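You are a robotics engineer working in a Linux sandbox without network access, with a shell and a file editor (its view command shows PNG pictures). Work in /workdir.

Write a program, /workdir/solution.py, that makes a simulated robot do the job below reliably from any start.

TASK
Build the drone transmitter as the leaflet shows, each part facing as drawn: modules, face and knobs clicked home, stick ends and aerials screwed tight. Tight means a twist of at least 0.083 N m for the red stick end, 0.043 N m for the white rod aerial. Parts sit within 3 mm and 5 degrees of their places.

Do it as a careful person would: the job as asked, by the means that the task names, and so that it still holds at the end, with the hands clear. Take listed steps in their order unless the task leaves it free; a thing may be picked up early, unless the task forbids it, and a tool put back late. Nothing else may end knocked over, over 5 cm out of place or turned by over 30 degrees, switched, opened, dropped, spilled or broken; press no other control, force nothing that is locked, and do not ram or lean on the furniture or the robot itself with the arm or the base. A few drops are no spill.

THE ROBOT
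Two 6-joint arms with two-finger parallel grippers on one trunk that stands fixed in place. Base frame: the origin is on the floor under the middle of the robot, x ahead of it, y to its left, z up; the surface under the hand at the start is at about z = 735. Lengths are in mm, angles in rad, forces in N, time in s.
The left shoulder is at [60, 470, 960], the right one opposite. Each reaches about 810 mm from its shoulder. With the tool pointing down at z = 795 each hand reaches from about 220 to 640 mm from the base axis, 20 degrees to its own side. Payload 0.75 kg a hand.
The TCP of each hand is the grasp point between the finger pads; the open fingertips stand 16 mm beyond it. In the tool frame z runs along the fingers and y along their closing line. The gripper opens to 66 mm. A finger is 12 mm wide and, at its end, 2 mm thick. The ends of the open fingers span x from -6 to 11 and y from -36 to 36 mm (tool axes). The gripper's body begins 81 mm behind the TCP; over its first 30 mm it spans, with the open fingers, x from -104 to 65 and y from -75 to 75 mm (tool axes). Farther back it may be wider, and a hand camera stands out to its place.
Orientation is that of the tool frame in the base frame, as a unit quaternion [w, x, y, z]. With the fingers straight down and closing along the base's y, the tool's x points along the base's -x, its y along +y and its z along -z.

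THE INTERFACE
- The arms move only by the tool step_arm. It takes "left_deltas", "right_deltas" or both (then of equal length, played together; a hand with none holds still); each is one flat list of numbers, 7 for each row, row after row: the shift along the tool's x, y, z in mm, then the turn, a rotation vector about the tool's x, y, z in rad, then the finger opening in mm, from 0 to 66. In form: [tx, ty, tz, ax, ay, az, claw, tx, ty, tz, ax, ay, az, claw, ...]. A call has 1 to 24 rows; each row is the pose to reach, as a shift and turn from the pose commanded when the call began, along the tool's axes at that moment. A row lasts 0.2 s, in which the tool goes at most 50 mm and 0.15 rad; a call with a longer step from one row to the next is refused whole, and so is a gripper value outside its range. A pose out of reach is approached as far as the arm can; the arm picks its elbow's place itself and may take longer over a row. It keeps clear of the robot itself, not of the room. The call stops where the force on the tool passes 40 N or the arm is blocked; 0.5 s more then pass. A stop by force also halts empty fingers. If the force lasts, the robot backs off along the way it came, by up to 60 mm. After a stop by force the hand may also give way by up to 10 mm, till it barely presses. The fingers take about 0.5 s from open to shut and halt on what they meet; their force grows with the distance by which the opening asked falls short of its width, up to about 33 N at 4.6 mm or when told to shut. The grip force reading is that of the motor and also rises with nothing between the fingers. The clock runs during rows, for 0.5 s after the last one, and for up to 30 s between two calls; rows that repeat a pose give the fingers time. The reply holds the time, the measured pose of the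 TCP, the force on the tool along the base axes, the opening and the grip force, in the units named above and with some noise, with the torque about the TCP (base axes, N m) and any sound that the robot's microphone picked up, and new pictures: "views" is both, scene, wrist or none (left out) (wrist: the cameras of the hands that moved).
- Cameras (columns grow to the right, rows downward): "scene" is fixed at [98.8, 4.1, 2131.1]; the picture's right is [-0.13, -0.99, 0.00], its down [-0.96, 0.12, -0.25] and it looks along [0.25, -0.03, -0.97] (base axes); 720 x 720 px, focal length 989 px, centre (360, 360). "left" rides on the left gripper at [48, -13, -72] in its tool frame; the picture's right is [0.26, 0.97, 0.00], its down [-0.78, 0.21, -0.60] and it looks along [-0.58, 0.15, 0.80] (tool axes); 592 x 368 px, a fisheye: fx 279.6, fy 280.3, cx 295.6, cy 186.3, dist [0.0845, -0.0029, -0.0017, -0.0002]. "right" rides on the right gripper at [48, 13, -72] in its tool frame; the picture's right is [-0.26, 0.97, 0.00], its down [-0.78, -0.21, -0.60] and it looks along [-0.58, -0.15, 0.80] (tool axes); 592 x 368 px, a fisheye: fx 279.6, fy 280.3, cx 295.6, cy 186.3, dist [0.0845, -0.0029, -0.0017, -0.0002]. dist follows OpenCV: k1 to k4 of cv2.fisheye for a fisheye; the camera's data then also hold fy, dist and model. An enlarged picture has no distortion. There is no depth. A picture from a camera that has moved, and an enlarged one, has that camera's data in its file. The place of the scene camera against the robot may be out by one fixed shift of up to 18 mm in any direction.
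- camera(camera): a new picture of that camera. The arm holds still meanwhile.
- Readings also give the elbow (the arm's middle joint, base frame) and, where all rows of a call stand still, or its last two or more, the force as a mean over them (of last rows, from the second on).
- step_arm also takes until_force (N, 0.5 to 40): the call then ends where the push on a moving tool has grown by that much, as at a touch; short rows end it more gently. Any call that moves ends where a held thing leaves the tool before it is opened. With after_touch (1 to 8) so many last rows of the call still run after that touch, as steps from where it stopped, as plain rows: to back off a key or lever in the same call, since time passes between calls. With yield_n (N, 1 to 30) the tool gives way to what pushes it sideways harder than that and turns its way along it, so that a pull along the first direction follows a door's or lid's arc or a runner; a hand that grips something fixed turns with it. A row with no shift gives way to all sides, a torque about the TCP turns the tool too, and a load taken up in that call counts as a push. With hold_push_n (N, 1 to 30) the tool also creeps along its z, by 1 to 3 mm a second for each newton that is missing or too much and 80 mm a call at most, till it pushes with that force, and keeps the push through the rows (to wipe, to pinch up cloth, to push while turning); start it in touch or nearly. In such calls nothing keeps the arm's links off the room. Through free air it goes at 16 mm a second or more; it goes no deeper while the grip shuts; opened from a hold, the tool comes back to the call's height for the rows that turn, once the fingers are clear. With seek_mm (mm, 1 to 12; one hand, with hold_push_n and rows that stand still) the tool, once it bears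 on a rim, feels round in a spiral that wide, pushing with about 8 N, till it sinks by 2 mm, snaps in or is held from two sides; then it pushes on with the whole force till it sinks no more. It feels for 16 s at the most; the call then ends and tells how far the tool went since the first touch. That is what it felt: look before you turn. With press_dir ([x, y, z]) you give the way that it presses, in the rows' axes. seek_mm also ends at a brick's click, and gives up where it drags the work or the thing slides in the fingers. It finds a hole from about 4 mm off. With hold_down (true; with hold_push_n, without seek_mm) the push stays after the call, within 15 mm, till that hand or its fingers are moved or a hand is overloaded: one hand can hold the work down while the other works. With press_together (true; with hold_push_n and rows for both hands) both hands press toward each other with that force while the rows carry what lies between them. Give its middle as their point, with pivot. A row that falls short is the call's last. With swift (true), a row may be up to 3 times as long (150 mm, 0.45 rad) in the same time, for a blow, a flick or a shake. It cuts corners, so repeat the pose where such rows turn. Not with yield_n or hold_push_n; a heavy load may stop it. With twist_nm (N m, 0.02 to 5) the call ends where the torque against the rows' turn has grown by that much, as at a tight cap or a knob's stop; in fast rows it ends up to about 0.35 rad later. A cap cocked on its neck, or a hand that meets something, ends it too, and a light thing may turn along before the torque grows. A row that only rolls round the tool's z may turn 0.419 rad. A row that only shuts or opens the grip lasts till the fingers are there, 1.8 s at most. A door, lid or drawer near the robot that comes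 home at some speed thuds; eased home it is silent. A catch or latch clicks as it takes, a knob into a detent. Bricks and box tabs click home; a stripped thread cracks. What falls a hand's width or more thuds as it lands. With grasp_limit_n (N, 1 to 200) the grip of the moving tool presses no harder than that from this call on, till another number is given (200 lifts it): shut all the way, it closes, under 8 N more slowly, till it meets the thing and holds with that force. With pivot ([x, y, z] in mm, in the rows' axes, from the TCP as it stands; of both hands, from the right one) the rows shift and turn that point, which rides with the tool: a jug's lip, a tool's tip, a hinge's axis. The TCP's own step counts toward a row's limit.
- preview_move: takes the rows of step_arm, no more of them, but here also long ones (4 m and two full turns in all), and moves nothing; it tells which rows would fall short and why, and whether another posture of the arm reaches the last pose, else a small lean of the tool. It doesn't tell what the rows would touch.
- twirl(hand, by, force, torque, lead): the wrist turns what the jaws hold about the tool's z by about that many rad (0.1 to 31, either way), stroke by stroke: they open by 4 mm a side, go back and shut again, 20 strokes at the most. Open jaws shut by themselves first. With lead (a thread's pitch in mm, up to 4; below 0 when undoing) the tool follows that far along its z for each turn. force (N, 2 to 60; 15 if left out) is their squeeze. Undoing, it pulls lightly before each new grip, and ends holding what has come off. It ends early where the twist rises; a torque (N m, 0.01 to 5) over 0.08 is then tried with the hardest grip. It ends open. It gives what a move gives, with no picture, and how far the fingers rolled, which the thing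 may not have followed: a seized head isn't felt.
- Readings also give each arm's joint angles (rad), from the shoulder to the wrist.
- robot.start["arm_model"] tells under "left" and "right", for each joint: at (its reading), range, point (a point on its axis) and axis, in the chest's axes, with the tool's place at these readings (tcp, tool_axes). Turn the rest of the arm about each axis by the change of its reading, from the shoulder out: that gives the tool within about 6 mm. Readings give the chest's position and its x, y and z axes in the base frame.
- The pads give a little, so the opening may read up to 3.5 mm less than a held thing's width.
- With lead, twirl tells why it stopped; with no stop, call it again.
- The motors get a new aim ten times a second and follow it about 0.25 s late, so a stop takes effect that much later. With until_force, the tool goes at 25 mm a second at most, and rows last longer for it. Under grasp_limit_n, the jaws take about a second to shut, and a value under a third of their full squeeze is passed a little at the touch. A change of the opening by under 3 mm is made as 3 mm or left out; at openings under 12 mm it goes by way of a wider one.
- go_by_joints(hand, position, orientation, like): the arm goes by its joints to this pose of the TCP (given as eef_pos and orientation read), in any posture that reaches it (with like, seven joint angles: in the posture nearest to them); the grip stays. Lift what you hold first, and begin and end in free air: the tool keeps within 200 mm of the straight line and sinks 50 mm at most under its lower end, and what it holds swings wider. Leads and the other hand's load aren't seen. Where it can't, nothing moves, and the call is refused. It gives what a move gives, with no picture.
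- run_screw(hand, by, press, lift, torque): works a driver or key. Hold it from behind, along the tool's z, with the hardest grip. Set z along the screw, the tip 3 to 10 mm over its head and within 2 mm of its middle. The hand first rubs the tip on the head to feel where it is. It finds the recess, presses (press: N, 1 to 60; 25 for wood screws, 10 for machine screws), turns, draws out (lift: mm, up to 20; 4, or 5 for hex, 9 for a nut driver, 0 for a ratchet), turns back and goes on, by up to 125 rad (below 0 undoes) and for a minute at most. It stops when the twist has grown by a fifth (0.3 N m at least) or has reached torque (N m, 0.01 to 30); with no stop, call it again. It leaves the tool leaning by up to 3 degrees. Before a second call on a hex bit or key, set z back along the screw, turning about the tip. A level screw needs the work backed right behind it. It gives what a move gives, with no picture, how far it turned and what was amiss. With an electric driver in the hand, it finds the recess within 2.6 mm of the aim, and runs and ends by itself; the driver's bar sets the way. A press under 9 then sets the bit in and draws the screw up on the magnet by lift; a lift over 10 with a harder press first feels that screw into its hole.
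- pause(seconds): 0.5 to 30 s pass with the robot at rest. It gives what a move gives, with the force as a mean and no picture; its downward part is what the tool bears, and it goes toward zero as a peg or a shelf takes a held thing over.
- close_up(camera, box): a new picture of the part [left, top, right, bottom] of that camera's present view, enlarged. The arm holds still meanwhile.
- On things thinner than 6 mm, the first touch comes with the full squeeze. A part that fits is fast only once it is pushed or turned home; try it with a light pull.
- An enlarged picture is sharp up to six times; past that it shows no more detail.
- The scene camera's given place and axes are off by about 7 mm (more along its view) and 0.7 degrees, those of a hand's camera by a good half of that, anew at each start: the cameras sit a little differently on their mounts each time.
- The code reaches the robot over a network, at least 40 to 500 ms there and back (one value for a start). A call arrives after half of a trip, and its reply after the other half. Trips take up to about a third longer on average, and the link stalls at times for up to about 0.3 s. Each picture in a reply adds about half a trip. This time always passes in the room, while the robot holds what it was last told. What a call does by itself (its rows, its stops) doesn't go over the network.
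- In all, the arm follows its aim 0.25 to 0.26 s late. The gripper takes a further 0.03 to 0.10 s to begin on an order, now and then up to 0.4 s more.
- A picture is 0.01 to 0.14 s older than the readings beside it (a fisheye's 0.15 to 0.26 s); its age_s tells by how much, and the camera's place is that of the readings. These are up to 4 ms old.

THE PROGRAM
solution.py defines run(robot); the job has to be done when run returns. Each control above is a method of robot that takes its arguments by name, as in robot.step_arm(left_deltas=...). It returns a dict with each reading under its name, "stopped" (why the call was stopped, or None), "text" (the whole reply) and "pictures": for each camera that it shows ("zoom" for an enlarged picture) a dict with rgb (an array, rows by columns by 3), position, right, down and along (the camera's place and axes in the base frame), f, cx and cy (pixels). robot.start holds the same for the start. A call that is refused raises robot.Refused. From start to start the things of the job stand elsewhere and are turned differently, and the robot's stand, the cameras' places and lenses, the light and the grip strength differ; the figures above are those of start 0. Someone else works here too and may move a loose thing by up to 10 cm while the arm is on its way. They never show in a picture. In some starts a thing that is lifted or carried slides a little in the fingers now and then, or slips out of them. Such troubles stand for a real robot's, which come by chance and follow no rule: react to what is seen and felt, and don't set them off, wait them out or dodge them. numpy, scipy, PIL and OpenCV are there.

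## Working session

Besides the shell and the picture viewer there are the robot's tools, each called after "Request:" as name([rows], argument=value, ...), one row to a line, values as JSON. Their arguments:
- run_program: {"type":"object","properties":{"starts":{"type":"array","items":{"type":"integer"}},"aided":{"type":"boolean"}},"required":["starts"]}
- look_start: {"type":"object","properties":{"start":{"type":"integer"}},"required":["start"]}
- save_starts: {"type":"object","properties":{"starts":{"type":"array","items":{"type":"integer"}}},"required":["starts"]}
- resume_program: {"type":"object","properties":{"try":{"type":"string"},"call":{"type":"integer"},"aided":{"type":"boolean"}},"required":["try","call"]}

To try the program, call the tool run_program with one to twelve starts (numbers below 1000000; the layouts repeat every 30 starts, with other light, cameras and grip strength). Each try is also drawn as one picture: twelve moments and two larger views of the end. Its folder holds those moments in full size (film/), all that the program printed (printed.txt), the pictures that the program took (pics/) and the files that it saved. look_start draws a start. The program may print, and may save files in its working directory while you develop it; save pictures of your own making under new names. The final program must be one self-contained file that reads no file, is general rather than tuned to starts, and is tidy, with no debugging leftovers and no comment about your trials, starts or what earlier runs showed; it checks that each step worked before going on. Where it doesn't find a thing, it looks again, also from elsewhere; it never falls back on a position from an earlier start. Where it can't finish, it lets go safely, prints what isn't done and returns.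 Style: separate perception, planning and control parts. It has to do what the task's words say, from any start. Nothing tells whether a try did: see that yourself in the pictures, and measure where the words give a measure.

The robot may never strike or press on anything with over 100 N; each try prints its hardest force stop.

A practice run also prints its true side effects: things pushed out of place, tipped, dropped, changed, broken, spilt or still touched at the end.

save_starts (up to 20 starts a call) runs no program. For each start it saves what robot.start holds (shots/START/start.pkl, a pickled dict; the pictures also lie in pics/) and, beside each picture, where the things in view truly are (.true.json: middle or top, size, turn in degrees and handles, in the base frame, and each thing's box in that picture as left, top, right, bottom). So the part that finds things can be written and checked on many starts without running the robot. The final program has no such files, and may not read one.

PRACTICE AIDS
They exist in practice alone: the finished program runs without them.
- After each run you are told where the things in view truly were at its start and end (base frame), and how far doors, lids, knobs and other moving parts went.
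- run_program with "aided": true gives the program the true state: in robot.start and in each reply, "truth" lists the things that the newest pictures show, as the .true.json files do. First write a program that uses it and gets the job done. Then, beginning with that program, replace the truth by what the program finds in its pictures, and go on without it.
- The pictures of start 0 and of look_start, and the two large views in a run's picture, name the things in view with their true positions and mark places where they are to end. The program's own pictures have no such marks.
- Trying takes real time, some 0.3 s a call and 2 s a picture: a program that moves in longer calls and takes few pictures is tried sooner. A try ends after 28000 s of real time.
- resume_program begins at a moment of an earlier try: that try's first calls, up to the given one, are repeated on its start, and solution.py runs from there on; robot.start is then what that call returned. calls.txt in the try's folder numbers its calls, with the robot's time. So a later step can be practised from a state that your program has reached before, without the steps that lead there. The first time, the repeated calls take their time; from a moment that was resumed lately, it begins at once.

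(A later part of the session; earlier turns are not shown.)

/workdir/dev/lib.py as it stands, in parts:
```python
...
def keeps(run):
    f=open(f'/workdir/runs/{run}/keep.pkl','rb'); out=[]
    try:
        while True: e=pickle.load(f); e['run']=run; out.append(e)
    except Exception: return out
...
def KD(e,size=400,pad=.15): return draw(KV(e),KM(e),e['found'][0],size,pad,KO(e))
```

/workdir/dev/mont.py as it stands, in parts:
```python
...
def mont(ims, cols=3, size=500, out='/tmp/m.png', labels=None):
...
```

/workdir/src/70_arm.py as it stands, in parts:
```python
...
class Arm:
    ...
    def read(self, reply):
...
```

```bash
cd /workdir && python3 dev/sum.py 031
```

```text
031_start1 (15) 1439:aerial is not where it was; 1539:STUCK the aerial cannot be found; END 1541 calls, t 1974 cpu 35
031_start2 (8) 475:radio module is not where it was; 907:insp toggle switch s0.67 [-0.7 0.4 3.9|-0.2 -0.5 -0.6]; 994:insp toggle switch s0.51 [-0.5 0.8 4.9|0.4 -1.3 -0.1]; 994:toggle switch does not sit in its place; 999:toggle switch is not where it was; 1095:STUCK the toggle switch cannot be found; END 1097 calls, t 1338 cpu 27
031_start3 (0) 61:radio module is not where it was; 298:STOP(the force on the tool passed its l); 313:battery is not where it was; 322:gone face; 413:STUCK the battery cannot be found; END 415 calls, t 460 cpu 17
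031_start4 (7) 751:insp toggle switch s0.65 [-0.6 0.4 4.1|0.0 -0.3 0.0]; 751:toggle switch does not sit in its place; 756:toggle switch is not where it was; 852:STUCK the toggle switch cannot be found; END 854 calls, t 1161 cpu 23
031_start5 (7) lacking ['aerial']; 759:insp toggle switch s0.65 [-1.4 0.3 4.4|0.1 -0.6 0.9]; 759:toggle switch does not sit in its place; 761:gone aerial; 858:STUCK the aerial cannot be found; END 860 calls, t 1095 cpu 23
031_start6 (4) 501:WIGGLE; 512:AGAIN; 528:WIGGLE; 534:AGAIN; 584:push home display module; 608:STOP(the force on the tool passed its l); 611:push home display module; 629:STOP(the force on the tool passed its l); 632:push home display module; 652:STOP(the force on the tool passed its l); 655:push home display module; 682:push home display module; 710:STOP(the force on the tool passed its l); 713:push home display module; 731:STOP(the force on the tool passed its l); 734:push home display module; 753:STOP(the force on the tool passed its l); 756:push home display module; 775:STOP(the force on the tool passed its l); 778:push home display module; 794:STOP(the force on the tool passed its l); 797:push home display module; 815:STOP(the force on the tool passed its l); 818:push home display module; 840:push home display module; 870:push home display module; 897:STOP(the force on the tool passed its l); 900:push home display module; 916:STOP(the force on the tool passed its l); 919:push home display module; 945:push home display module; 971:STOP(the force on the tool passed its l); 974:STUCK the same step was tried too often; END 975 calls, t 1102 cpu 17
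031_start7 (17) 327:board was not gripped well; 841:insp toggle switch s0.70 [-0.1 -0.5 3.6|0.4 -0.5 -0.2]; END 1970 calls, t 2221 cpu 36
031_start8 (8) 319:display module is not where it was; 807:insp toggle switch s0.55 [-0.3 1.2 4.1|0.0 -0.6 -0.4]; 807:toggle switch does not sit in its place; 815:toggle switch is not where it was; 912:STUCK the toggle switch cannot be found; END 914 calls, t 1178 cpu 23
```

```bash
cd /workdir
cat > /tmp/a.py <<'E'
exec(open('/workdir/dev/lib.py').read())
ims=[]
for run in ('031_start2','031_start4','031_start8'):
    K=keeps(run)
    e=[e for e in K if e['tag']=='inspect' and 'toggle' in e['what']][-1]
    ims.append(KD(e,400)); 
    l=[x for x in K if x['tag']=='load' and 'toggle' in x['what']][-1]; ims.append(KD(l,400))
j=[x for x in K if x['tag']=='judge' and 'toggle' in x['what']]
ims+= [KD(j[0],400),KD(j[-3],400)]
mont(ims,4,400)
E
python3 /tmp/a.py; grep -h "inspect toggle" runs/031_*/log.txt | cut -c1-90
```

```text
0 643 inspect toggle switch support 0.67 0.51 [-0.8 -0.2 2.1 | -0.4 0.2 1.1] clicked False
0 698 inspect toggle switch support 0.71 0.69 [0.1 -0.3 1.9 | 0.4 0.3 -0.1] clicked False
0 907 inspect toggle switch support 0.65 0.67 [-0.7 0.4 3.9 | -0.2 -0.5 -0.6] clicked Fals
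0 994 inspect toggle switch support 0.67 0.51 [-0.5 0.8 4.9 | 0.4 -1.3 -0.1] clicked False
0 751 inspect toggle switch support 0.61 0.65 [-0.6 0.4 4.1 | 0.0 -0.3 0.0] clicked False
0 759 inspect toggle switch support 0.66 0.65 [-1.4 0.3 4.4 | 0.1 -0.6 0.9] clicked False
0 841 inspect toggle switch support 0.64 0.70 [-0.1 -0.5 3.6 | 0.4 -0.5 -0.2] clicked Fals
0 940 inspect toggle switch support 0.62 0.69 [-0.7 0.0 0.9 | -0.0 0.9 0.2] clicked False
0 722 inspect toggle switch support 0.59 0.62 [0.4 -0.4 1.0 | -0.3 -0.5 -0.1] clicked Fals
0 807 inspect toggle switch support 0.62 0.55 [-0.3 1.2 4.1 | 0.0 -0.6 -0.4] clicked False
```

View /tmp/m.png

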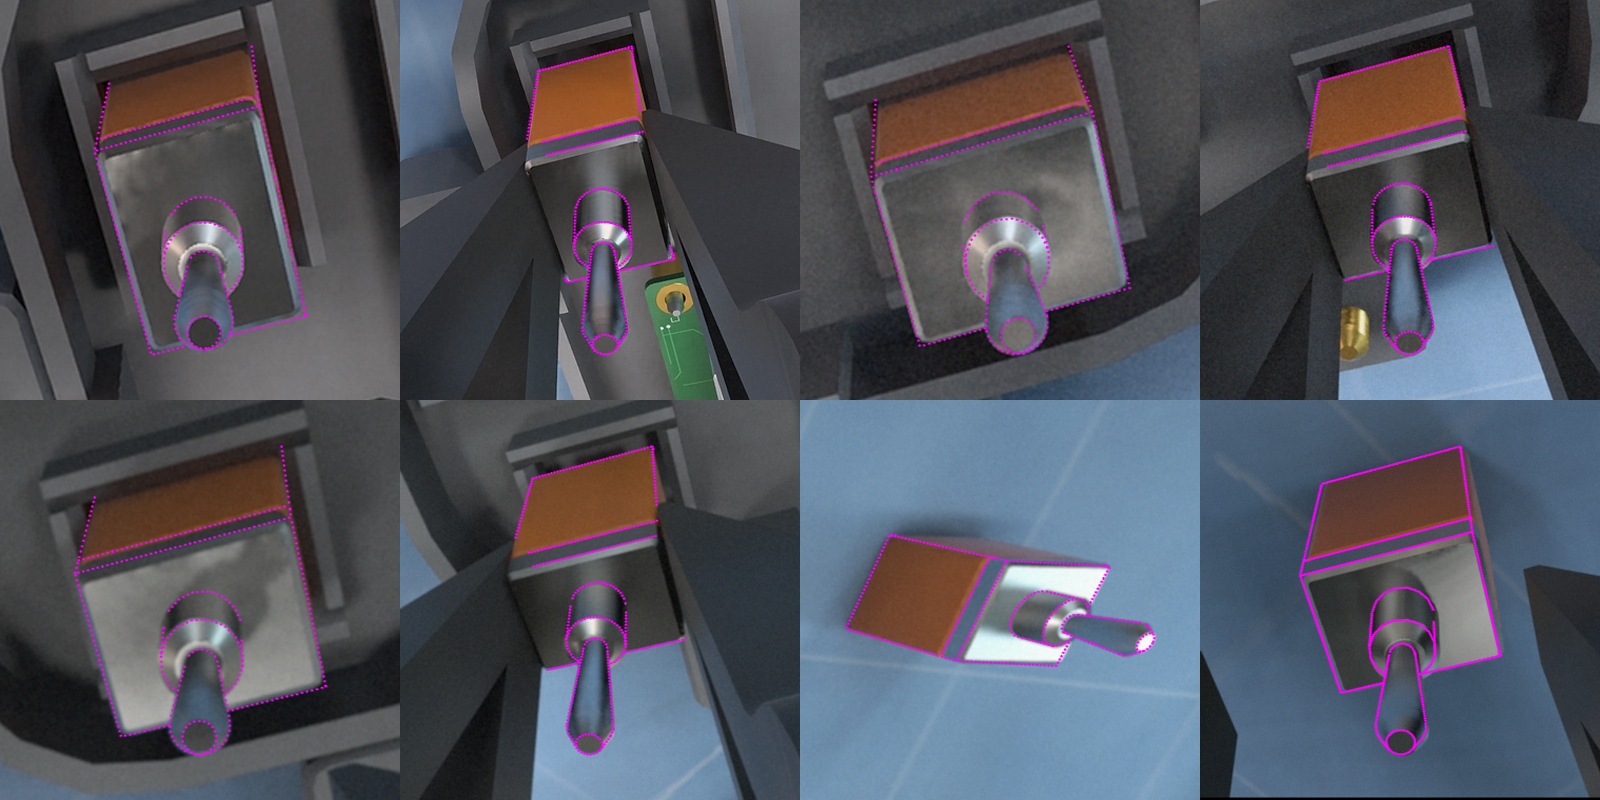

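```bash
cd /workdir && wc -l src/*.py && ls dev && ls runs 2>/dev/null | tail -5; ls
```

```text
    17 src/00_head.py
    83 src/10_geometry.py
   165 src/15_kinematics.py
   136 src/20_mesh.py
   128 src/25_parts.py
   127 src/27_kinds.py
    96 src/30_view.py
    80 src/35_grid.py
   171 src/40_fit.py
    74 src/42_colours.py
   152 src/45_scene.py
    76 src/47_identify.py
   133 src/60_plan.py
   263 src/62_grasps.py
   210 src/70_arm.py
   359 src/75_worker.py
   168 src/80_job.py
  2438 total
G_aerial.pkl
G_base.pkl
G_battery.pkl
G_board.pkl
G_cap.pkl
G_display.pkl
G_face.pkl
G_knob.pkl
G_motor.pkl
G_radio.pkl
G_stick.pkl
G_toggle.pkl
build.py
cal0.pkl
cal5.pkl
cal9.pkl
cal_proto.py
close.pkl
colrows.pkl
colstat.py
crops.py
ed.py
exp_ctl.py
exp_e0.py
exp_e1.py
exp_j.py
exp_prev.py
exp_s1.py
exp_s2.py
exp_s3.py
exp_s4.py
exp_s5.py
exp_s6.py
exp_s7.py
exp_survey.py
exp_t.py
fingerfit.py
grid_proto.py
harness.py
lg
lib.py
mini.py
mont.py
prep.py
prep2.py
shapefit.py
shapes_t.py
shapes_t0.py
show.py
sum.py
t_ident.py
t_plan.py
zooms.pkl
031_start4
031_start5
031_start6
031_start7
031_start8
dev
pics
runs
shots
solution.py
src
start0
```

```bash
cd /workdir && cat src/00_head.py src/10_geometry.py src/15_kinematics.py src/20_mesh.py src/25_parts.py
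```

```text
"""Builds the drone transmitter of the leaflet with two soft arms.

Sections: geometry, shapes of the parts, perception, planning, control, the job.
Lengths are in mm, angles in rad. A pose is a 4 x 4 matrix.
"""
import itertools
from contextlib import suppress
from dataclasses import dataclass, replace
from functools import cached_property

import cv2
import numpy as np
from scipy.spatial import ConvexHull
from scipy.spatial.transform import Rotation

cv2.setNumThreads(1)


# =============================================================================
# Geometry
# =============================================================================

DEG = np.pi / 180
EX, EY, EZ = np.eye(3)
TABLE_Z = 735.0


def rot(vector):
    return cv2.Rodrigues(np.asarray(vector, float).reshape(3))[0]


def rotvec(matrix):
    return Rotation.from_matrix(matrix[:3, :3]).as_rotvec()


def pose(position=(0, 0, 0), rotation=None):
    T = np.eye(4)
    T[:3, 3] = position
    if rotation is not None:
        T[:3, :3] = rotation
    return T


def flat_pose(x, y, z, yaw=0.0):
    return pose((x, y, z), rot(EZ * yaw))


def inverse(T):
    return pose(-T[:3, :3].T @ T[:3, 3], T[:3, :3].T)


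def apply(T, points):
    return np.asarray(points, float) @ T[:3, :3].T + T[:3, 3]


def shifted(T, shift):
    """T moved along the axes of the frame that it is given in."""
    return pose(T[:3, 3] + shift, T[:3, :3])


def nudged(T, step):
    """T moved by step[:3] and turned about its own origin by step[3:], in the outer axes."""
    return pose(T[:3, 3] + step[:3], rot(step[3:]) @ T[:3, :3])


def difference(A, B):
    """The step that nudges B onto A."""
    return np.r_[A[:3, 3] - B[:3, 3], rotvec(A[:3, :3] @ B[:3, :3].T)]


def yaw_of(T):
    return np.arctan2(T[1, 0], T[0, 0])


def wrap(angle, period=2 * np.pi):
    return (angle + period / 2) % period - period / 2


def norm(vectors):
    return np.linalg.norm(vectors, axis=-1)


def unit(vectors):
    vectors = np.asarray(vectors, float)
    return vectors / np.maximum(norm(vectors), 1e-12)[..., None]


def heading(angle):
    return np.array([np.cos(angle), np.sin(angle), 0.0])


def turn_between(a, b):
    """The shortest rotation vector that takes the unit vector a to b."""
    axis = np.cross(a, b)
    return unit(axis) * np.arctan2(norm(axis), a @ b)


def tukey(residual, limit):
    return np.clip(1 - (residual / limit) ** 2, 0, None) ** 2



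# =============================================================================
# Kinematics
# =============================================================================

MOVING_JOINTS = [0, 1, 3, 4, 5, 6]


def about(axis, angles):
    """Rotations about one axis (1 for y, 2 for z) by an array of angles."""
    angles = np.asarray(angles, float)
    R = np.zeros(angles.shape + (3, 3))
    i, j = (axis + 1) % 3, (axis + 2) % 3
    R[..., axis, axis] = 1
    R[..., i, i] = R[..., j, j] = np.cos(angles)
    R[..., j, i], R[..., i, j] = np.sin(angles), -np.sin(angles)
    return R


class Chain:
    """Waist, shoulder, elbow and a wrist of three joints, with the measures of the arm's model."""

    def __init__(self, model, chest):
        points = np.array(model["point"]) + chest
        self.shoulder = points[1]
        upper = points[3] - points[1]
        self.upper, self.fore = norm(upper), norm(points[5] - points[3])
        self.hand = norm(np.array(model["tcp"]) + chest - points[5])
        mirror = np.sign(model["axis"][0][2])
        self.signs = np.array([mirror, 1, 1, mirror, 1, mirror])
        self.crook = np.arctan2(upper @ heading(mirror * model["at"][0]), upper[2]) - model["at"][1]
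        self.low, self.high = np.array(model["range"])[MOVING_JOINTS].T

    def links(self, q):
        """The tool's pose, and a point on each joint's axis with its direction."""
        waist = about(2, q[0])
        forearm = waist @ about(1, q[1] + q[2])
        rolled = forearm @ about(2, q[3])
        tool = rolled @ about(1, q[4]) @ about(2, q[5])
        elbow = self.shoulder + self.upper * (waist @ about(1, q[1] + self.crook))[:, 2]
        wrist = elbow + self.fore * forearm[:, 2]
        points = np.array([self.shoulder, self.shoulder, elbow, wrist, wrist, wrist])
        axes = np.array([EZ, waist[:, 1], waist[:, 1], forearm[:, 2], rolled[:, 1], tool[:, 2]])
        return pose(wrist + self.hand * tool[:, 2], tool), points, axes

    def forward(self, q):
        return self.links(q)[0]

    def jacobian(self, q):
        T, points, axes = self.links(q)
        return np.r_[np.cross(axes, T[:3, 3] - points).T, axes.T]

    def load(self, q):
        """The lever of the hand's weight about each joint, in units of the upper arm."""
        T, points, axes = self.links(q)
        return (np.cross(T[:3, 3] - 120 * T[:3, 2] - points, -EZ) * axes).sum(1) / self.upper

    def refine(self, q, T):
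        """The joint angles that best suit both their coarse readings and the tool's pose as read."""
        J = self.jacobian(q)
        weighted = J.T / np.repeat([0.08, 0.0015], 3) ** 2
        return q + np.linalg.solve(weighted @ J + np.eye(6) / 0.0008 ** 2, weighted @ difference(T, self.forward(q)))

    def joints(self, T):
        """Elbow-up joint angles for poses (..., 4, 4); a pose out of reach gets the stretched arm."""
        reach = T[..., :3, 3] - self.hand * T[..., :3, 2] - self.shoulder
        waist = np.arctan2(reach[..., 1], reach[..., 0])
        span = norm(reach)
        bend = np.arccos(np.clip((span ** 2 - self.upper ** 2 - self.fore ** 2) / (2 * self.upper * self.fore), -1, 1))
        lift = np.arctan2(self.fore * np.sin(bend), self.upper + self.fore * np.cos(bend))
        shoulder = np.arccos(reach[..., 2] / span) - lift - self.crook
        elbow = bend + self.crook
        M = np.swapaxes(about(2, waist) @ about(1, shoulder + elbow), -1, -2) @ T[..., :3, :3]
        return np.stack([waist, shoulder, elbow, np.arctan2(M[..., 1, 2], M[..., 0, 2]),
                         np.arccos(np.clip(M[..., 2, 2], -1, 1)), np.arctan2(M[..., 2, 1], -M[..., 2, 0])], -1)


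def carried(step_at, to):
    """The matrix that takes a nudge about one point to the same motion as a nudge about another."""
    M = np.eye(6)
    M[:3, 3:] = np.cross(np.eye(3), to - step_at).T
    return M


class Calibration:
    """Where the tool truly is for the joints as read: a Kalman filter fed by pictures of the mat.

    Its state holds the stand's place on the mat, the joints' offsets, their sag under load, their play,
    a shift of the tool, and a part of the joints' error that fades as the arm moves on.
    """

    STAND, OFFSET, SAG, PLAY, TOOL, DRIFT = (slice(6 * k, 6 * k + 6) for k in range(6))
    SPREAD = np.r_[[20, 20, 4, 0.004, 0.004, 0.03], [0.015, 0.01, 0.02, 0.05, 0.03, 0.05],
                   [0, 0.012, 0.008, 0.004, 0.004, 0], [0.001] * 6, [0.7] * 3, [0.003] * 3, [0.003] * 6]

    def __init__(self, chain, q):
        self.chain, self.q = chain, q
        self.state, self.cov = np.zeros(36), np.diag(self.SPREAD ** 2)
        self.state[self.PLAY] = -0.001
        self.slack = np.zeros(6)  # which side of its play each joint lies on

    def track(self, q):
        travel = q - self.q
        keep = np.ones(36)
        keep[self.DRIFT] = np.exp(-np.abs(travel) / 0.15 - 0.002)
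        self.state *= keep
        self.cov = self.cov * np.outer(keep, keep) + np.diag((1 - keep ** 2) * self.SPREAD ** 2)
        self.slack = np.clip(self.slack + travel / 0.002, -1, 1)
        self.q = q

    def stand(self):
        middle = pose(self.chain.shoulder * (1, 0, 1) + (350, 0, -200))
        return nudged(middle, self.state[self.STAND]) @ inverse(middle), middle[:3, 3]

    def share_stand(self, other):
        """Takes over what the other arm has learnt about the stand."""
        self.state[self.STAND] = other.state[self.STAND]
        self.cov[self.STAND, self.STAND] = other.cov[self.STAND, self.STAND] + np.diag(self.SPREAD[self.STAND] / 10) ** 2

    def error(self, q):
        x = self.state
        return x[self.OFFSET] + x[self.SAG] * self.chain.load(q) + x[self.PLAY] * self.slack + x[self.DRIFT]

    def tool(self, q):
        return self.true_tool(q + self.error(q))

    def true_joints(self, T):
        """The true joint angles for true poses (..., 4, 4) of the tool."""
        return self.chain.joints(inverse(self.stand()[0]) @ T @ inverse(nudged(np.eye(4), self.state[self.TOOL])))

    def true_tool(self, true_joints):
        return self.stand()[0] @ self.chain.forward(true_joints) @ nudged(np.eye(4), self.state[self.TOOL])

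    def joints(self, T):
        """The joint readings at which the tool truly has the pose T."""
        true = self.true_joints(T)
        return true - self.error(true - self.state[self.OFFSET])

    def jacobian(self):
        return np.kron(np.eye(2), self.stand()[0][:3, :3]) @ self.chain.jacobian(self.q + self.error(self.q))

    def slopes(self, point):
        """How the tool is nudged about a point by each number of the state."""
        middle, T, J = self.stand()[1], self.tool(self.q), self.jacobian()
        at_tool = np.c_[carried(middle, T[:3, 3]), J, J * self.chain.load(self.q), J * self.slack,
                        np.kron(np.eye(2), T[:3, :3]), J]
        return carried(T[:3, 3], point) @ at_tool

    def camera(self, mount):
        """The pose of a camera on the tool, and its covariance."""
        T = self.tool(self.q) @ mount
        A = self.slopes(T[:3, 3])
        return T, A @ self.cov @ A.T

    def learn(self, mount, measured, information):
        """Takes in a measured pose of the camera; information may be blind in some directions."""
        before = self.state.copy()
        for _ in range(3):
            T = self.tool(self.q) @ mount
            A = self.slopes(T[:3, 3])
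            gain = self.cov @ A.T @ np.linalg.solve(np.eye(6) + information @ A @ self.cov @ A.T, information)
            self.state = before + gain @ (difference(measured, T) + A @ (self.state - before))
        cov = self.cov - gain @ A @ self.cov
        self.cov = (cov + cov.T) / 2

# =============================================================================
# Shapes
# =============================================================================

# The colour of each material's level faces, under a light that makes the mat look as given.
COLOURS = {
    "mat": (112, 148, 190), "grey": (108, 110, 116), "cream": (234, 232, 215),
    "black": (39, 38, 39), "dark": (85, 86, 90), "red": (208, 91, 89),
    "ruby": (154, 29, 33), "teal": (106, 182, 191), "white": (245, 245, 245),
    "green": (52, 100, 66), "label": (80, 140, 105), "blue": (60, 95, 200),
    "lcd": (128, 145, 112), "orange": (250, 130, 75), "yellow": (250, 215, 65),
    "brass": (187, 149, 69), "steel": (190, 190, 194), "bore": (61, 11, 15),
    "open": (80, 105, 135), "finger": (35, 37, 42),
}
MATERIAL = {name: index for index, name in enumerate(COLOURS)}
ALBEDO = np.array(list(COLOURS.values()), np.float32)
SHINE = np.array([{"mat": 0, "open": 0, "brass": 2, "steel": 2.5}.get(name, 1) for name in COLOURS])


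class Mesh:
    """Flat quads with a material each, and the edges between them."""

    def __init__(self, quads, material, edges, sides, crease):
        self.quads, self.material = quads, material
        self.edges, self.sides, self.crease = edges, sides, crease
        cross = np.cross(quads[:, 2] - quads[:, 0], quads[:, 3] - quads[:, 1])
        self.normals, self.areas = unit(cross), norm(cross) / 2
        corners = quads.reshape(-1, 3)
        self.low, self.high = corners.min(0), corners.max(0)

    def moved(self, T):
        return Mesh(apply(T, self.quads), self.material, apply(T, self.edges), self.sides, self.crease)

    def at(self, x=0.0, y=0.0, z=0.0):
        return self.moved(pose((x, y, z)))

    def surface(self, spacing):
        """Points all over the quads, at most spacing apart."""
        points = []
        for a, b, c, d in self.quads:
            u = np.linspace(0, 1, 2 + int(max(norm(b - a), norm(c - d)) / spacing))[:, None, None]
            v = np.linspace(0, 1, 2 + int(max(norm(d - a), norm(c - b)) / spacing))[None, :, None]
            points.append(((a + u * (b - a)) * (1 - v) + (d + u * (c - d)) * v).reshape(-1, 3))
        points = np.concatenate(points)
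        return points[np.unique(np.round(points / (0.6 * spacing)), axis=0, return_index=True)[1]]


def join(*meshes):
    first = np.cumsum([0] + [len(m.quads) for m in meshes])
    return Mesh(np.concatenate([m.quads for m in meshes]), np.concatenate([m.material for m in meshes]),
                np.concatenate([m.edges for m in meshes]),
                np.concatenate([m.sides + n for m, n in zip(meshes, first)]),
                np.concatenate([m.crease for m in meshes]))


def loft(rings, materials, bottom=None, top=None):
    """A skin through rings of points (anticlockwise, outside first), with optional caps."""
    rings = np.asarray(rings, float)
    count, n = rings.shape[:2]
    i, j = np.arange(n), np.roll(np.arange(n), -1)
    quads = [np.stack([a[i], a[j], b[j], b[i]], 1) for a, b in zip(rings, rings[1:])]
    names = [name for name in materials for _ in i]
    bands = [band * n + i for band in range(count - 1)]
    ends = []
    for name, ring, band in ((bottom, rings[0][::-1], 0), (top, rings[-1], -1)):
        if name is None:
            ends.append(bands[band] if bands else np.zeros(n, int))
            continue
        ends.append(np.full(n, len(names)))
        k = np.arange(n // 2 - 1)
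        quads.append(np.stack([ring[k], ring[k + 1], ring[n - 2 - k], ring[n - 1 - k]], 1))
        names += [name] * len(k)
    faces = [ends[0]] + bands + [ends[1]]
    edges = [np.stack([ring[i], ring[j]], 1) for ring in rings]
    sides = [np.stack(pair, 1) for pair in zip(faces, faces[1:])]
    edges += [np.stack([a[j], b[j]], 1) for a, b in zip(rings, rings[1:])]
    sides += [np.stack([band[i], band[j]], 1) for band in bands]
    mesh = Mesh(np.concatenate(quads), np.array([MATERIAL[name] for name in names]),
                np.concatenate(edges), np.concatenate(sides), None)
    a, b = mesh.sides.T
    mesh.crease = ((a == b) | (mesh.material[a] != mesh.material[b])
                   | ((mesh.normals[a] * mesh.normals[b]).sum(1) < np.cos(35 * DEG)))
    return mesh


def outline(half_x, half_y, radius, z, steps):
    """A rectangle with corners rounded in so many steps; sharp with none."""
    points = []
    for quarter, (sx, sy) in enumerate(((1, 1), (-1, 1), (-1, -1), (1, -1))):
        if steps == 0:
            points.append((sx * half_x, sy * half_y, z))
            continue
        for angle in (quarter + np.linspace(0, 1, steps + 1)) * np.pi / 2:
            points.append((sx * (half_x - radius) + radius * np.cos(angle),
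                           sy * (half_y - radius) + radius * np.sin(angle), z))
    return points


def bands_of(profile, material):
    """Each step of a profile may name the material that is used from the band before it on."""
    names = []
    for step in profile[1:]:
        material = step[2] if len(step) > 2 else material
        names.append(material)
    return names


def prism(half_x, half_y, profile, material, radius=0.0, steps=0, bottom=None, top=None):
    """A (rounded) rectangle swept along a profile of (outward offset, z)."""
    rings = [outline(half_x + o, half_y + o, max(radius + o, 0.2), z, steps) for o, z, *_ in profile]
    return loft(rings, bands_of(profile, material), bottom, top)


def lathe(profile, material, bottom=None, top=None, facets=24):
    """A round body from a profile of (radius, z)."""
    angles = np.arange(facets) * 2 * np.pi / facets
    rings = [np.c_[r * np.cos(angles), r * np.sin(angles), np.full(facets, z)] for r, z, *_ in profile]
    return loft(rings, bands_of(profile, material), bottom, top)


def box(half_x, half_y, z0, z1, material, radius=0.0, steps=0):
    return prism(half_x, half_y, [(0, z0), (0, z1)], material, radius, steps, material, material)


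def patch(half_x, half_y, z, material):
    return prism(half_x, half_y, [(0, z + 0.03)], material, top=material)


def disc(radius, z, material, facets=24):
    return lathe([(radius, z + 0.03)], material, top=material, facets=facets)


def pair(mesh, x, y):
    return join(mesh.at(-x, y), mesh.at(x, y))



def pocket(half_x, half_y, floor, rim, wall, chamfer, material):
    profile = [(wall, floor), (wall, rim), (chamfer, rim), (0, rim - chamfer), (0, floor)]
    return prism(half_x, half_y, profile, material)


def base_mesh():
    floor = 6.0
    pin = lathe([(1.6, floor), (1.6, 16.4), (0.8, 20)], "grey", top="grey", facets=10)
    return join(
        prism(85, 70, [(0, 0), (0, 19.8), (-3, 19.8), (-3, floor)], "grey", 22, 5, "grey", "grey"),
        pair(pocket(22.35, 20.35, floor, 13.9, 3.2, 1.5, "grey"), 52, 8),
        pair(pocket(9.35, 7.35, floor, 13.9, 3.2, 1.5, "grey"), 56, 51),
        pocket(29.35, 15.35, floor, 13.9, 3.2, 1.5, "grey").at(0, -47),
        patch(5.5, 14.1, floor, "red").at(23, -47),
        pair(lathe([(11.5, floor), (11.5, 13.6), (9.5, 13.6), (8.3, 11), (8.3, floor)], "grey"), 56, -43),
        pair(pin, 18.5, 47), pair(pin, 18.5, -19),
        pair(box(11, 10, 0, 18.8, "grey", 3.2, 3), 40, 81),
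        pair(lathe([(2.8, 18.8), (2.8, 25.9), (1.3, 27.8)], "brass", top="brass", facets=16), 40, 81),
        pair(box(6.1, 1.6, floor, 25.6, "grey"), 32, 65.3),
        pair(box(6.5, 1.6, floor, 25.6, "grey"), 39.6, -65.3),
        pair(box(1.7, 6, floor, 25.6, "grey"), 80.5, -24))


def face_mesh():
    top = 19.0
    bezel = [(21.4, top), (21.4, top + 0.05), (18.9, top + 0.05), (18.9, top + 0.03)]
    return join(
        box(85, 70, 0, top, "cream", 22, 5),
        pair(lathe(bezel, "dark", top="open", facets=32), 52, 8),
        pair(disc(4.4, top, "open", 16), 56, 51),
        patch(16.7, 10.6, top, "open").at(0, -4),
        box(7.8, 11.8, top, 32.7, "dark", 2.8, 2).at(0, 25),
        pair(lathe([(2.95, top), (2.95, 24.9), (1.3, 26.9)], "steel", top="steel", facets=16), 27, 52),
        *[patch(0.7, 6, top, "dark").at(4 * k, -53) for k in range(-4, 5)])


def battery_mesh():
    return join(box(29, 14.95, 0, 23.5, "teal", 3, 3), box(5.3, 15, 0, 23.6, "red", 3, 3).at(23.75),
                patch(20.1, 10.2, 23.6, "white").at(-4.9))


def board_mesh():
    under, top = 8.4, 9.9
    foot = join(lathe([(3.6, 0), (3.6, under)], "brass", bottom="brass", facets=12),
                lathe([(3.6, top + 0.03), (1.7, top + 0.03)], "brass", top="bore", facets=12))
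    return join(
        box(22.85, 38, under, top, "green", 1.9, 2), pair(foot, 18.5, 33), pair(foot, 18.5, -33),
        pocket(12.2, 7.2, top, 15.9, 2.8, 1.2, "blue").at(0, -18),
        pocket(9.15, 6.15, top, 15.9, 2.8, 1.2, "white").at(0, 19))


def display_mesh():
    under, top = 6.2, 18.6
    return join(box(12, 6.5, 0, under, "black"), box(18.9, 12.85, under, top, "blue"),
                patch(16.6, 7.6, top, "lcd").at(0, 3.4), patch(16.6, 2.9, top, "white").at(0, -8.5))


def radio_mesh():
    under, top = 6.3, 16.8
    return join(box(9, 5.7, 0, under, "black"), box(14.85, 9.85, under, top, "steel"),
                lathe([(2.6, top), (2.6, 17.7)], "brass", top="brass", facets=16))


def motor_mesh():
    return join(lathe([(8, 0), (8, 18.9), (7, 20.1)], "steel", "steel", "steel"),
                lathe([(5.5, 20.6), (5.5, 26)], "brass", "brass", "brass"))


def toggle_mesh():
    lever = [(3.2, 28.4), (3.2, 35.8), (1.25, 36.9), (2.15, 49.9), (1.2, 52.3)]
    return join(prism(8.8, 6.9, [(0, 0), (0, 24.6), (0, 28.4, "steel")], "orange", bottom="orange", top="steel"),
                lathe(lever, "steel", top="steel", facets=16))


def stick_mesh():
    top = 28.6
    screw = disc(1.55, top, "steel", 10)
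    label = patch(11, 6.1, 0, "label").moved(pose((0, -19.75, 16.6), rot(EX * np.pi / 2)))
    gimbal = [(18, top), (18, 31.9), (16.5, 33.5), (13.3, 33.5), (10.3, 36.1, "black"), (4, 38)]
    return join(
        box(21.75, 19.75, 0, top, "black", 1.2, 2),
        label, label.moved(flat_pose(0, 0, 0, np.pi)),
        pair(screw, 18, 16), pair(screw, 18, -16),
        lathe(gimbal, "steel", top="black", facets=32),
        lathe([(3.8, 38), (3.8, 43.5)], "steel", top="steel", facets=12),
        lathe([(1.95, 43.5), (1.95, 51.2), (0.4, 53.7)], "steel", top="steel", facets=12))


def knob_mesh():
    return join(lathe([(8.7, 0), (8.7, 15.2)], "black", "black", "dark"), disc(6.25, 15.2, "yellow"),
                disc(3.5, 0, "bore", 12).moved(pose(rotation=rot(EX * np.pi))))


def cap_mesh():
    profile = [(3.3, 0), (6.15, 0), (6.15, 11.8), (5.85, 12.1), (6.15, 12.4), (6.15, 18)]
    return lathe(profile, "ruby", "bore", "ruby")


def aerial_mesh():
    profile = [(6.95, 0), (6.95, 13.2), (6.95, 60, "white"), (5.6, 91), (3, 95.3)]
    return lathe(profile, "brass", "brass", "white")


def holder_mesh():
    return prism(44.5, 19.5, [(0, 0), (0, 10)], "grey", 4, 3, "grey", "white")


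def finger_mesh(side):
    """One finger in the tool's frame, with the gripper shut."""
    sections = [(-84, -17, 23, 8, 27.5), (-64, -19, 25, 8, 27.5), (-54, -26.1, 26.2, 7, 28.2),
                (-44, -23, 23, 6, 25.2), (-35, -19.5, 18.4, 5, 24.4), (FINGERTIP, -1.7, 8.2, 0.05, 1.8)]
    rings = []
    for z, x0, x1, inner, outer in sections:
        y0, y1 = sorted((side * inner, side * outer))
        rings.append([(x1, y1, z), (x0, y1, z), (x0, y0, z), (x1, y0, z)])
    return loft(rings, ["finger"] * 5, "finger", "finger")


FINGERTIP = 16.0
PINCH = np.array([2.5, 0, FINGERTIP - 4])  # the middle of a grip, in the tool's frame
FULL_GAP = 66.0
FINGERS = {side: finger_mesh(side) for side in (-1, 1)}


def fingers_mesh(gap):
    return join(*[mesh.at(y=side * gap / 2) for side, mesh in FINGERS.items()])
```

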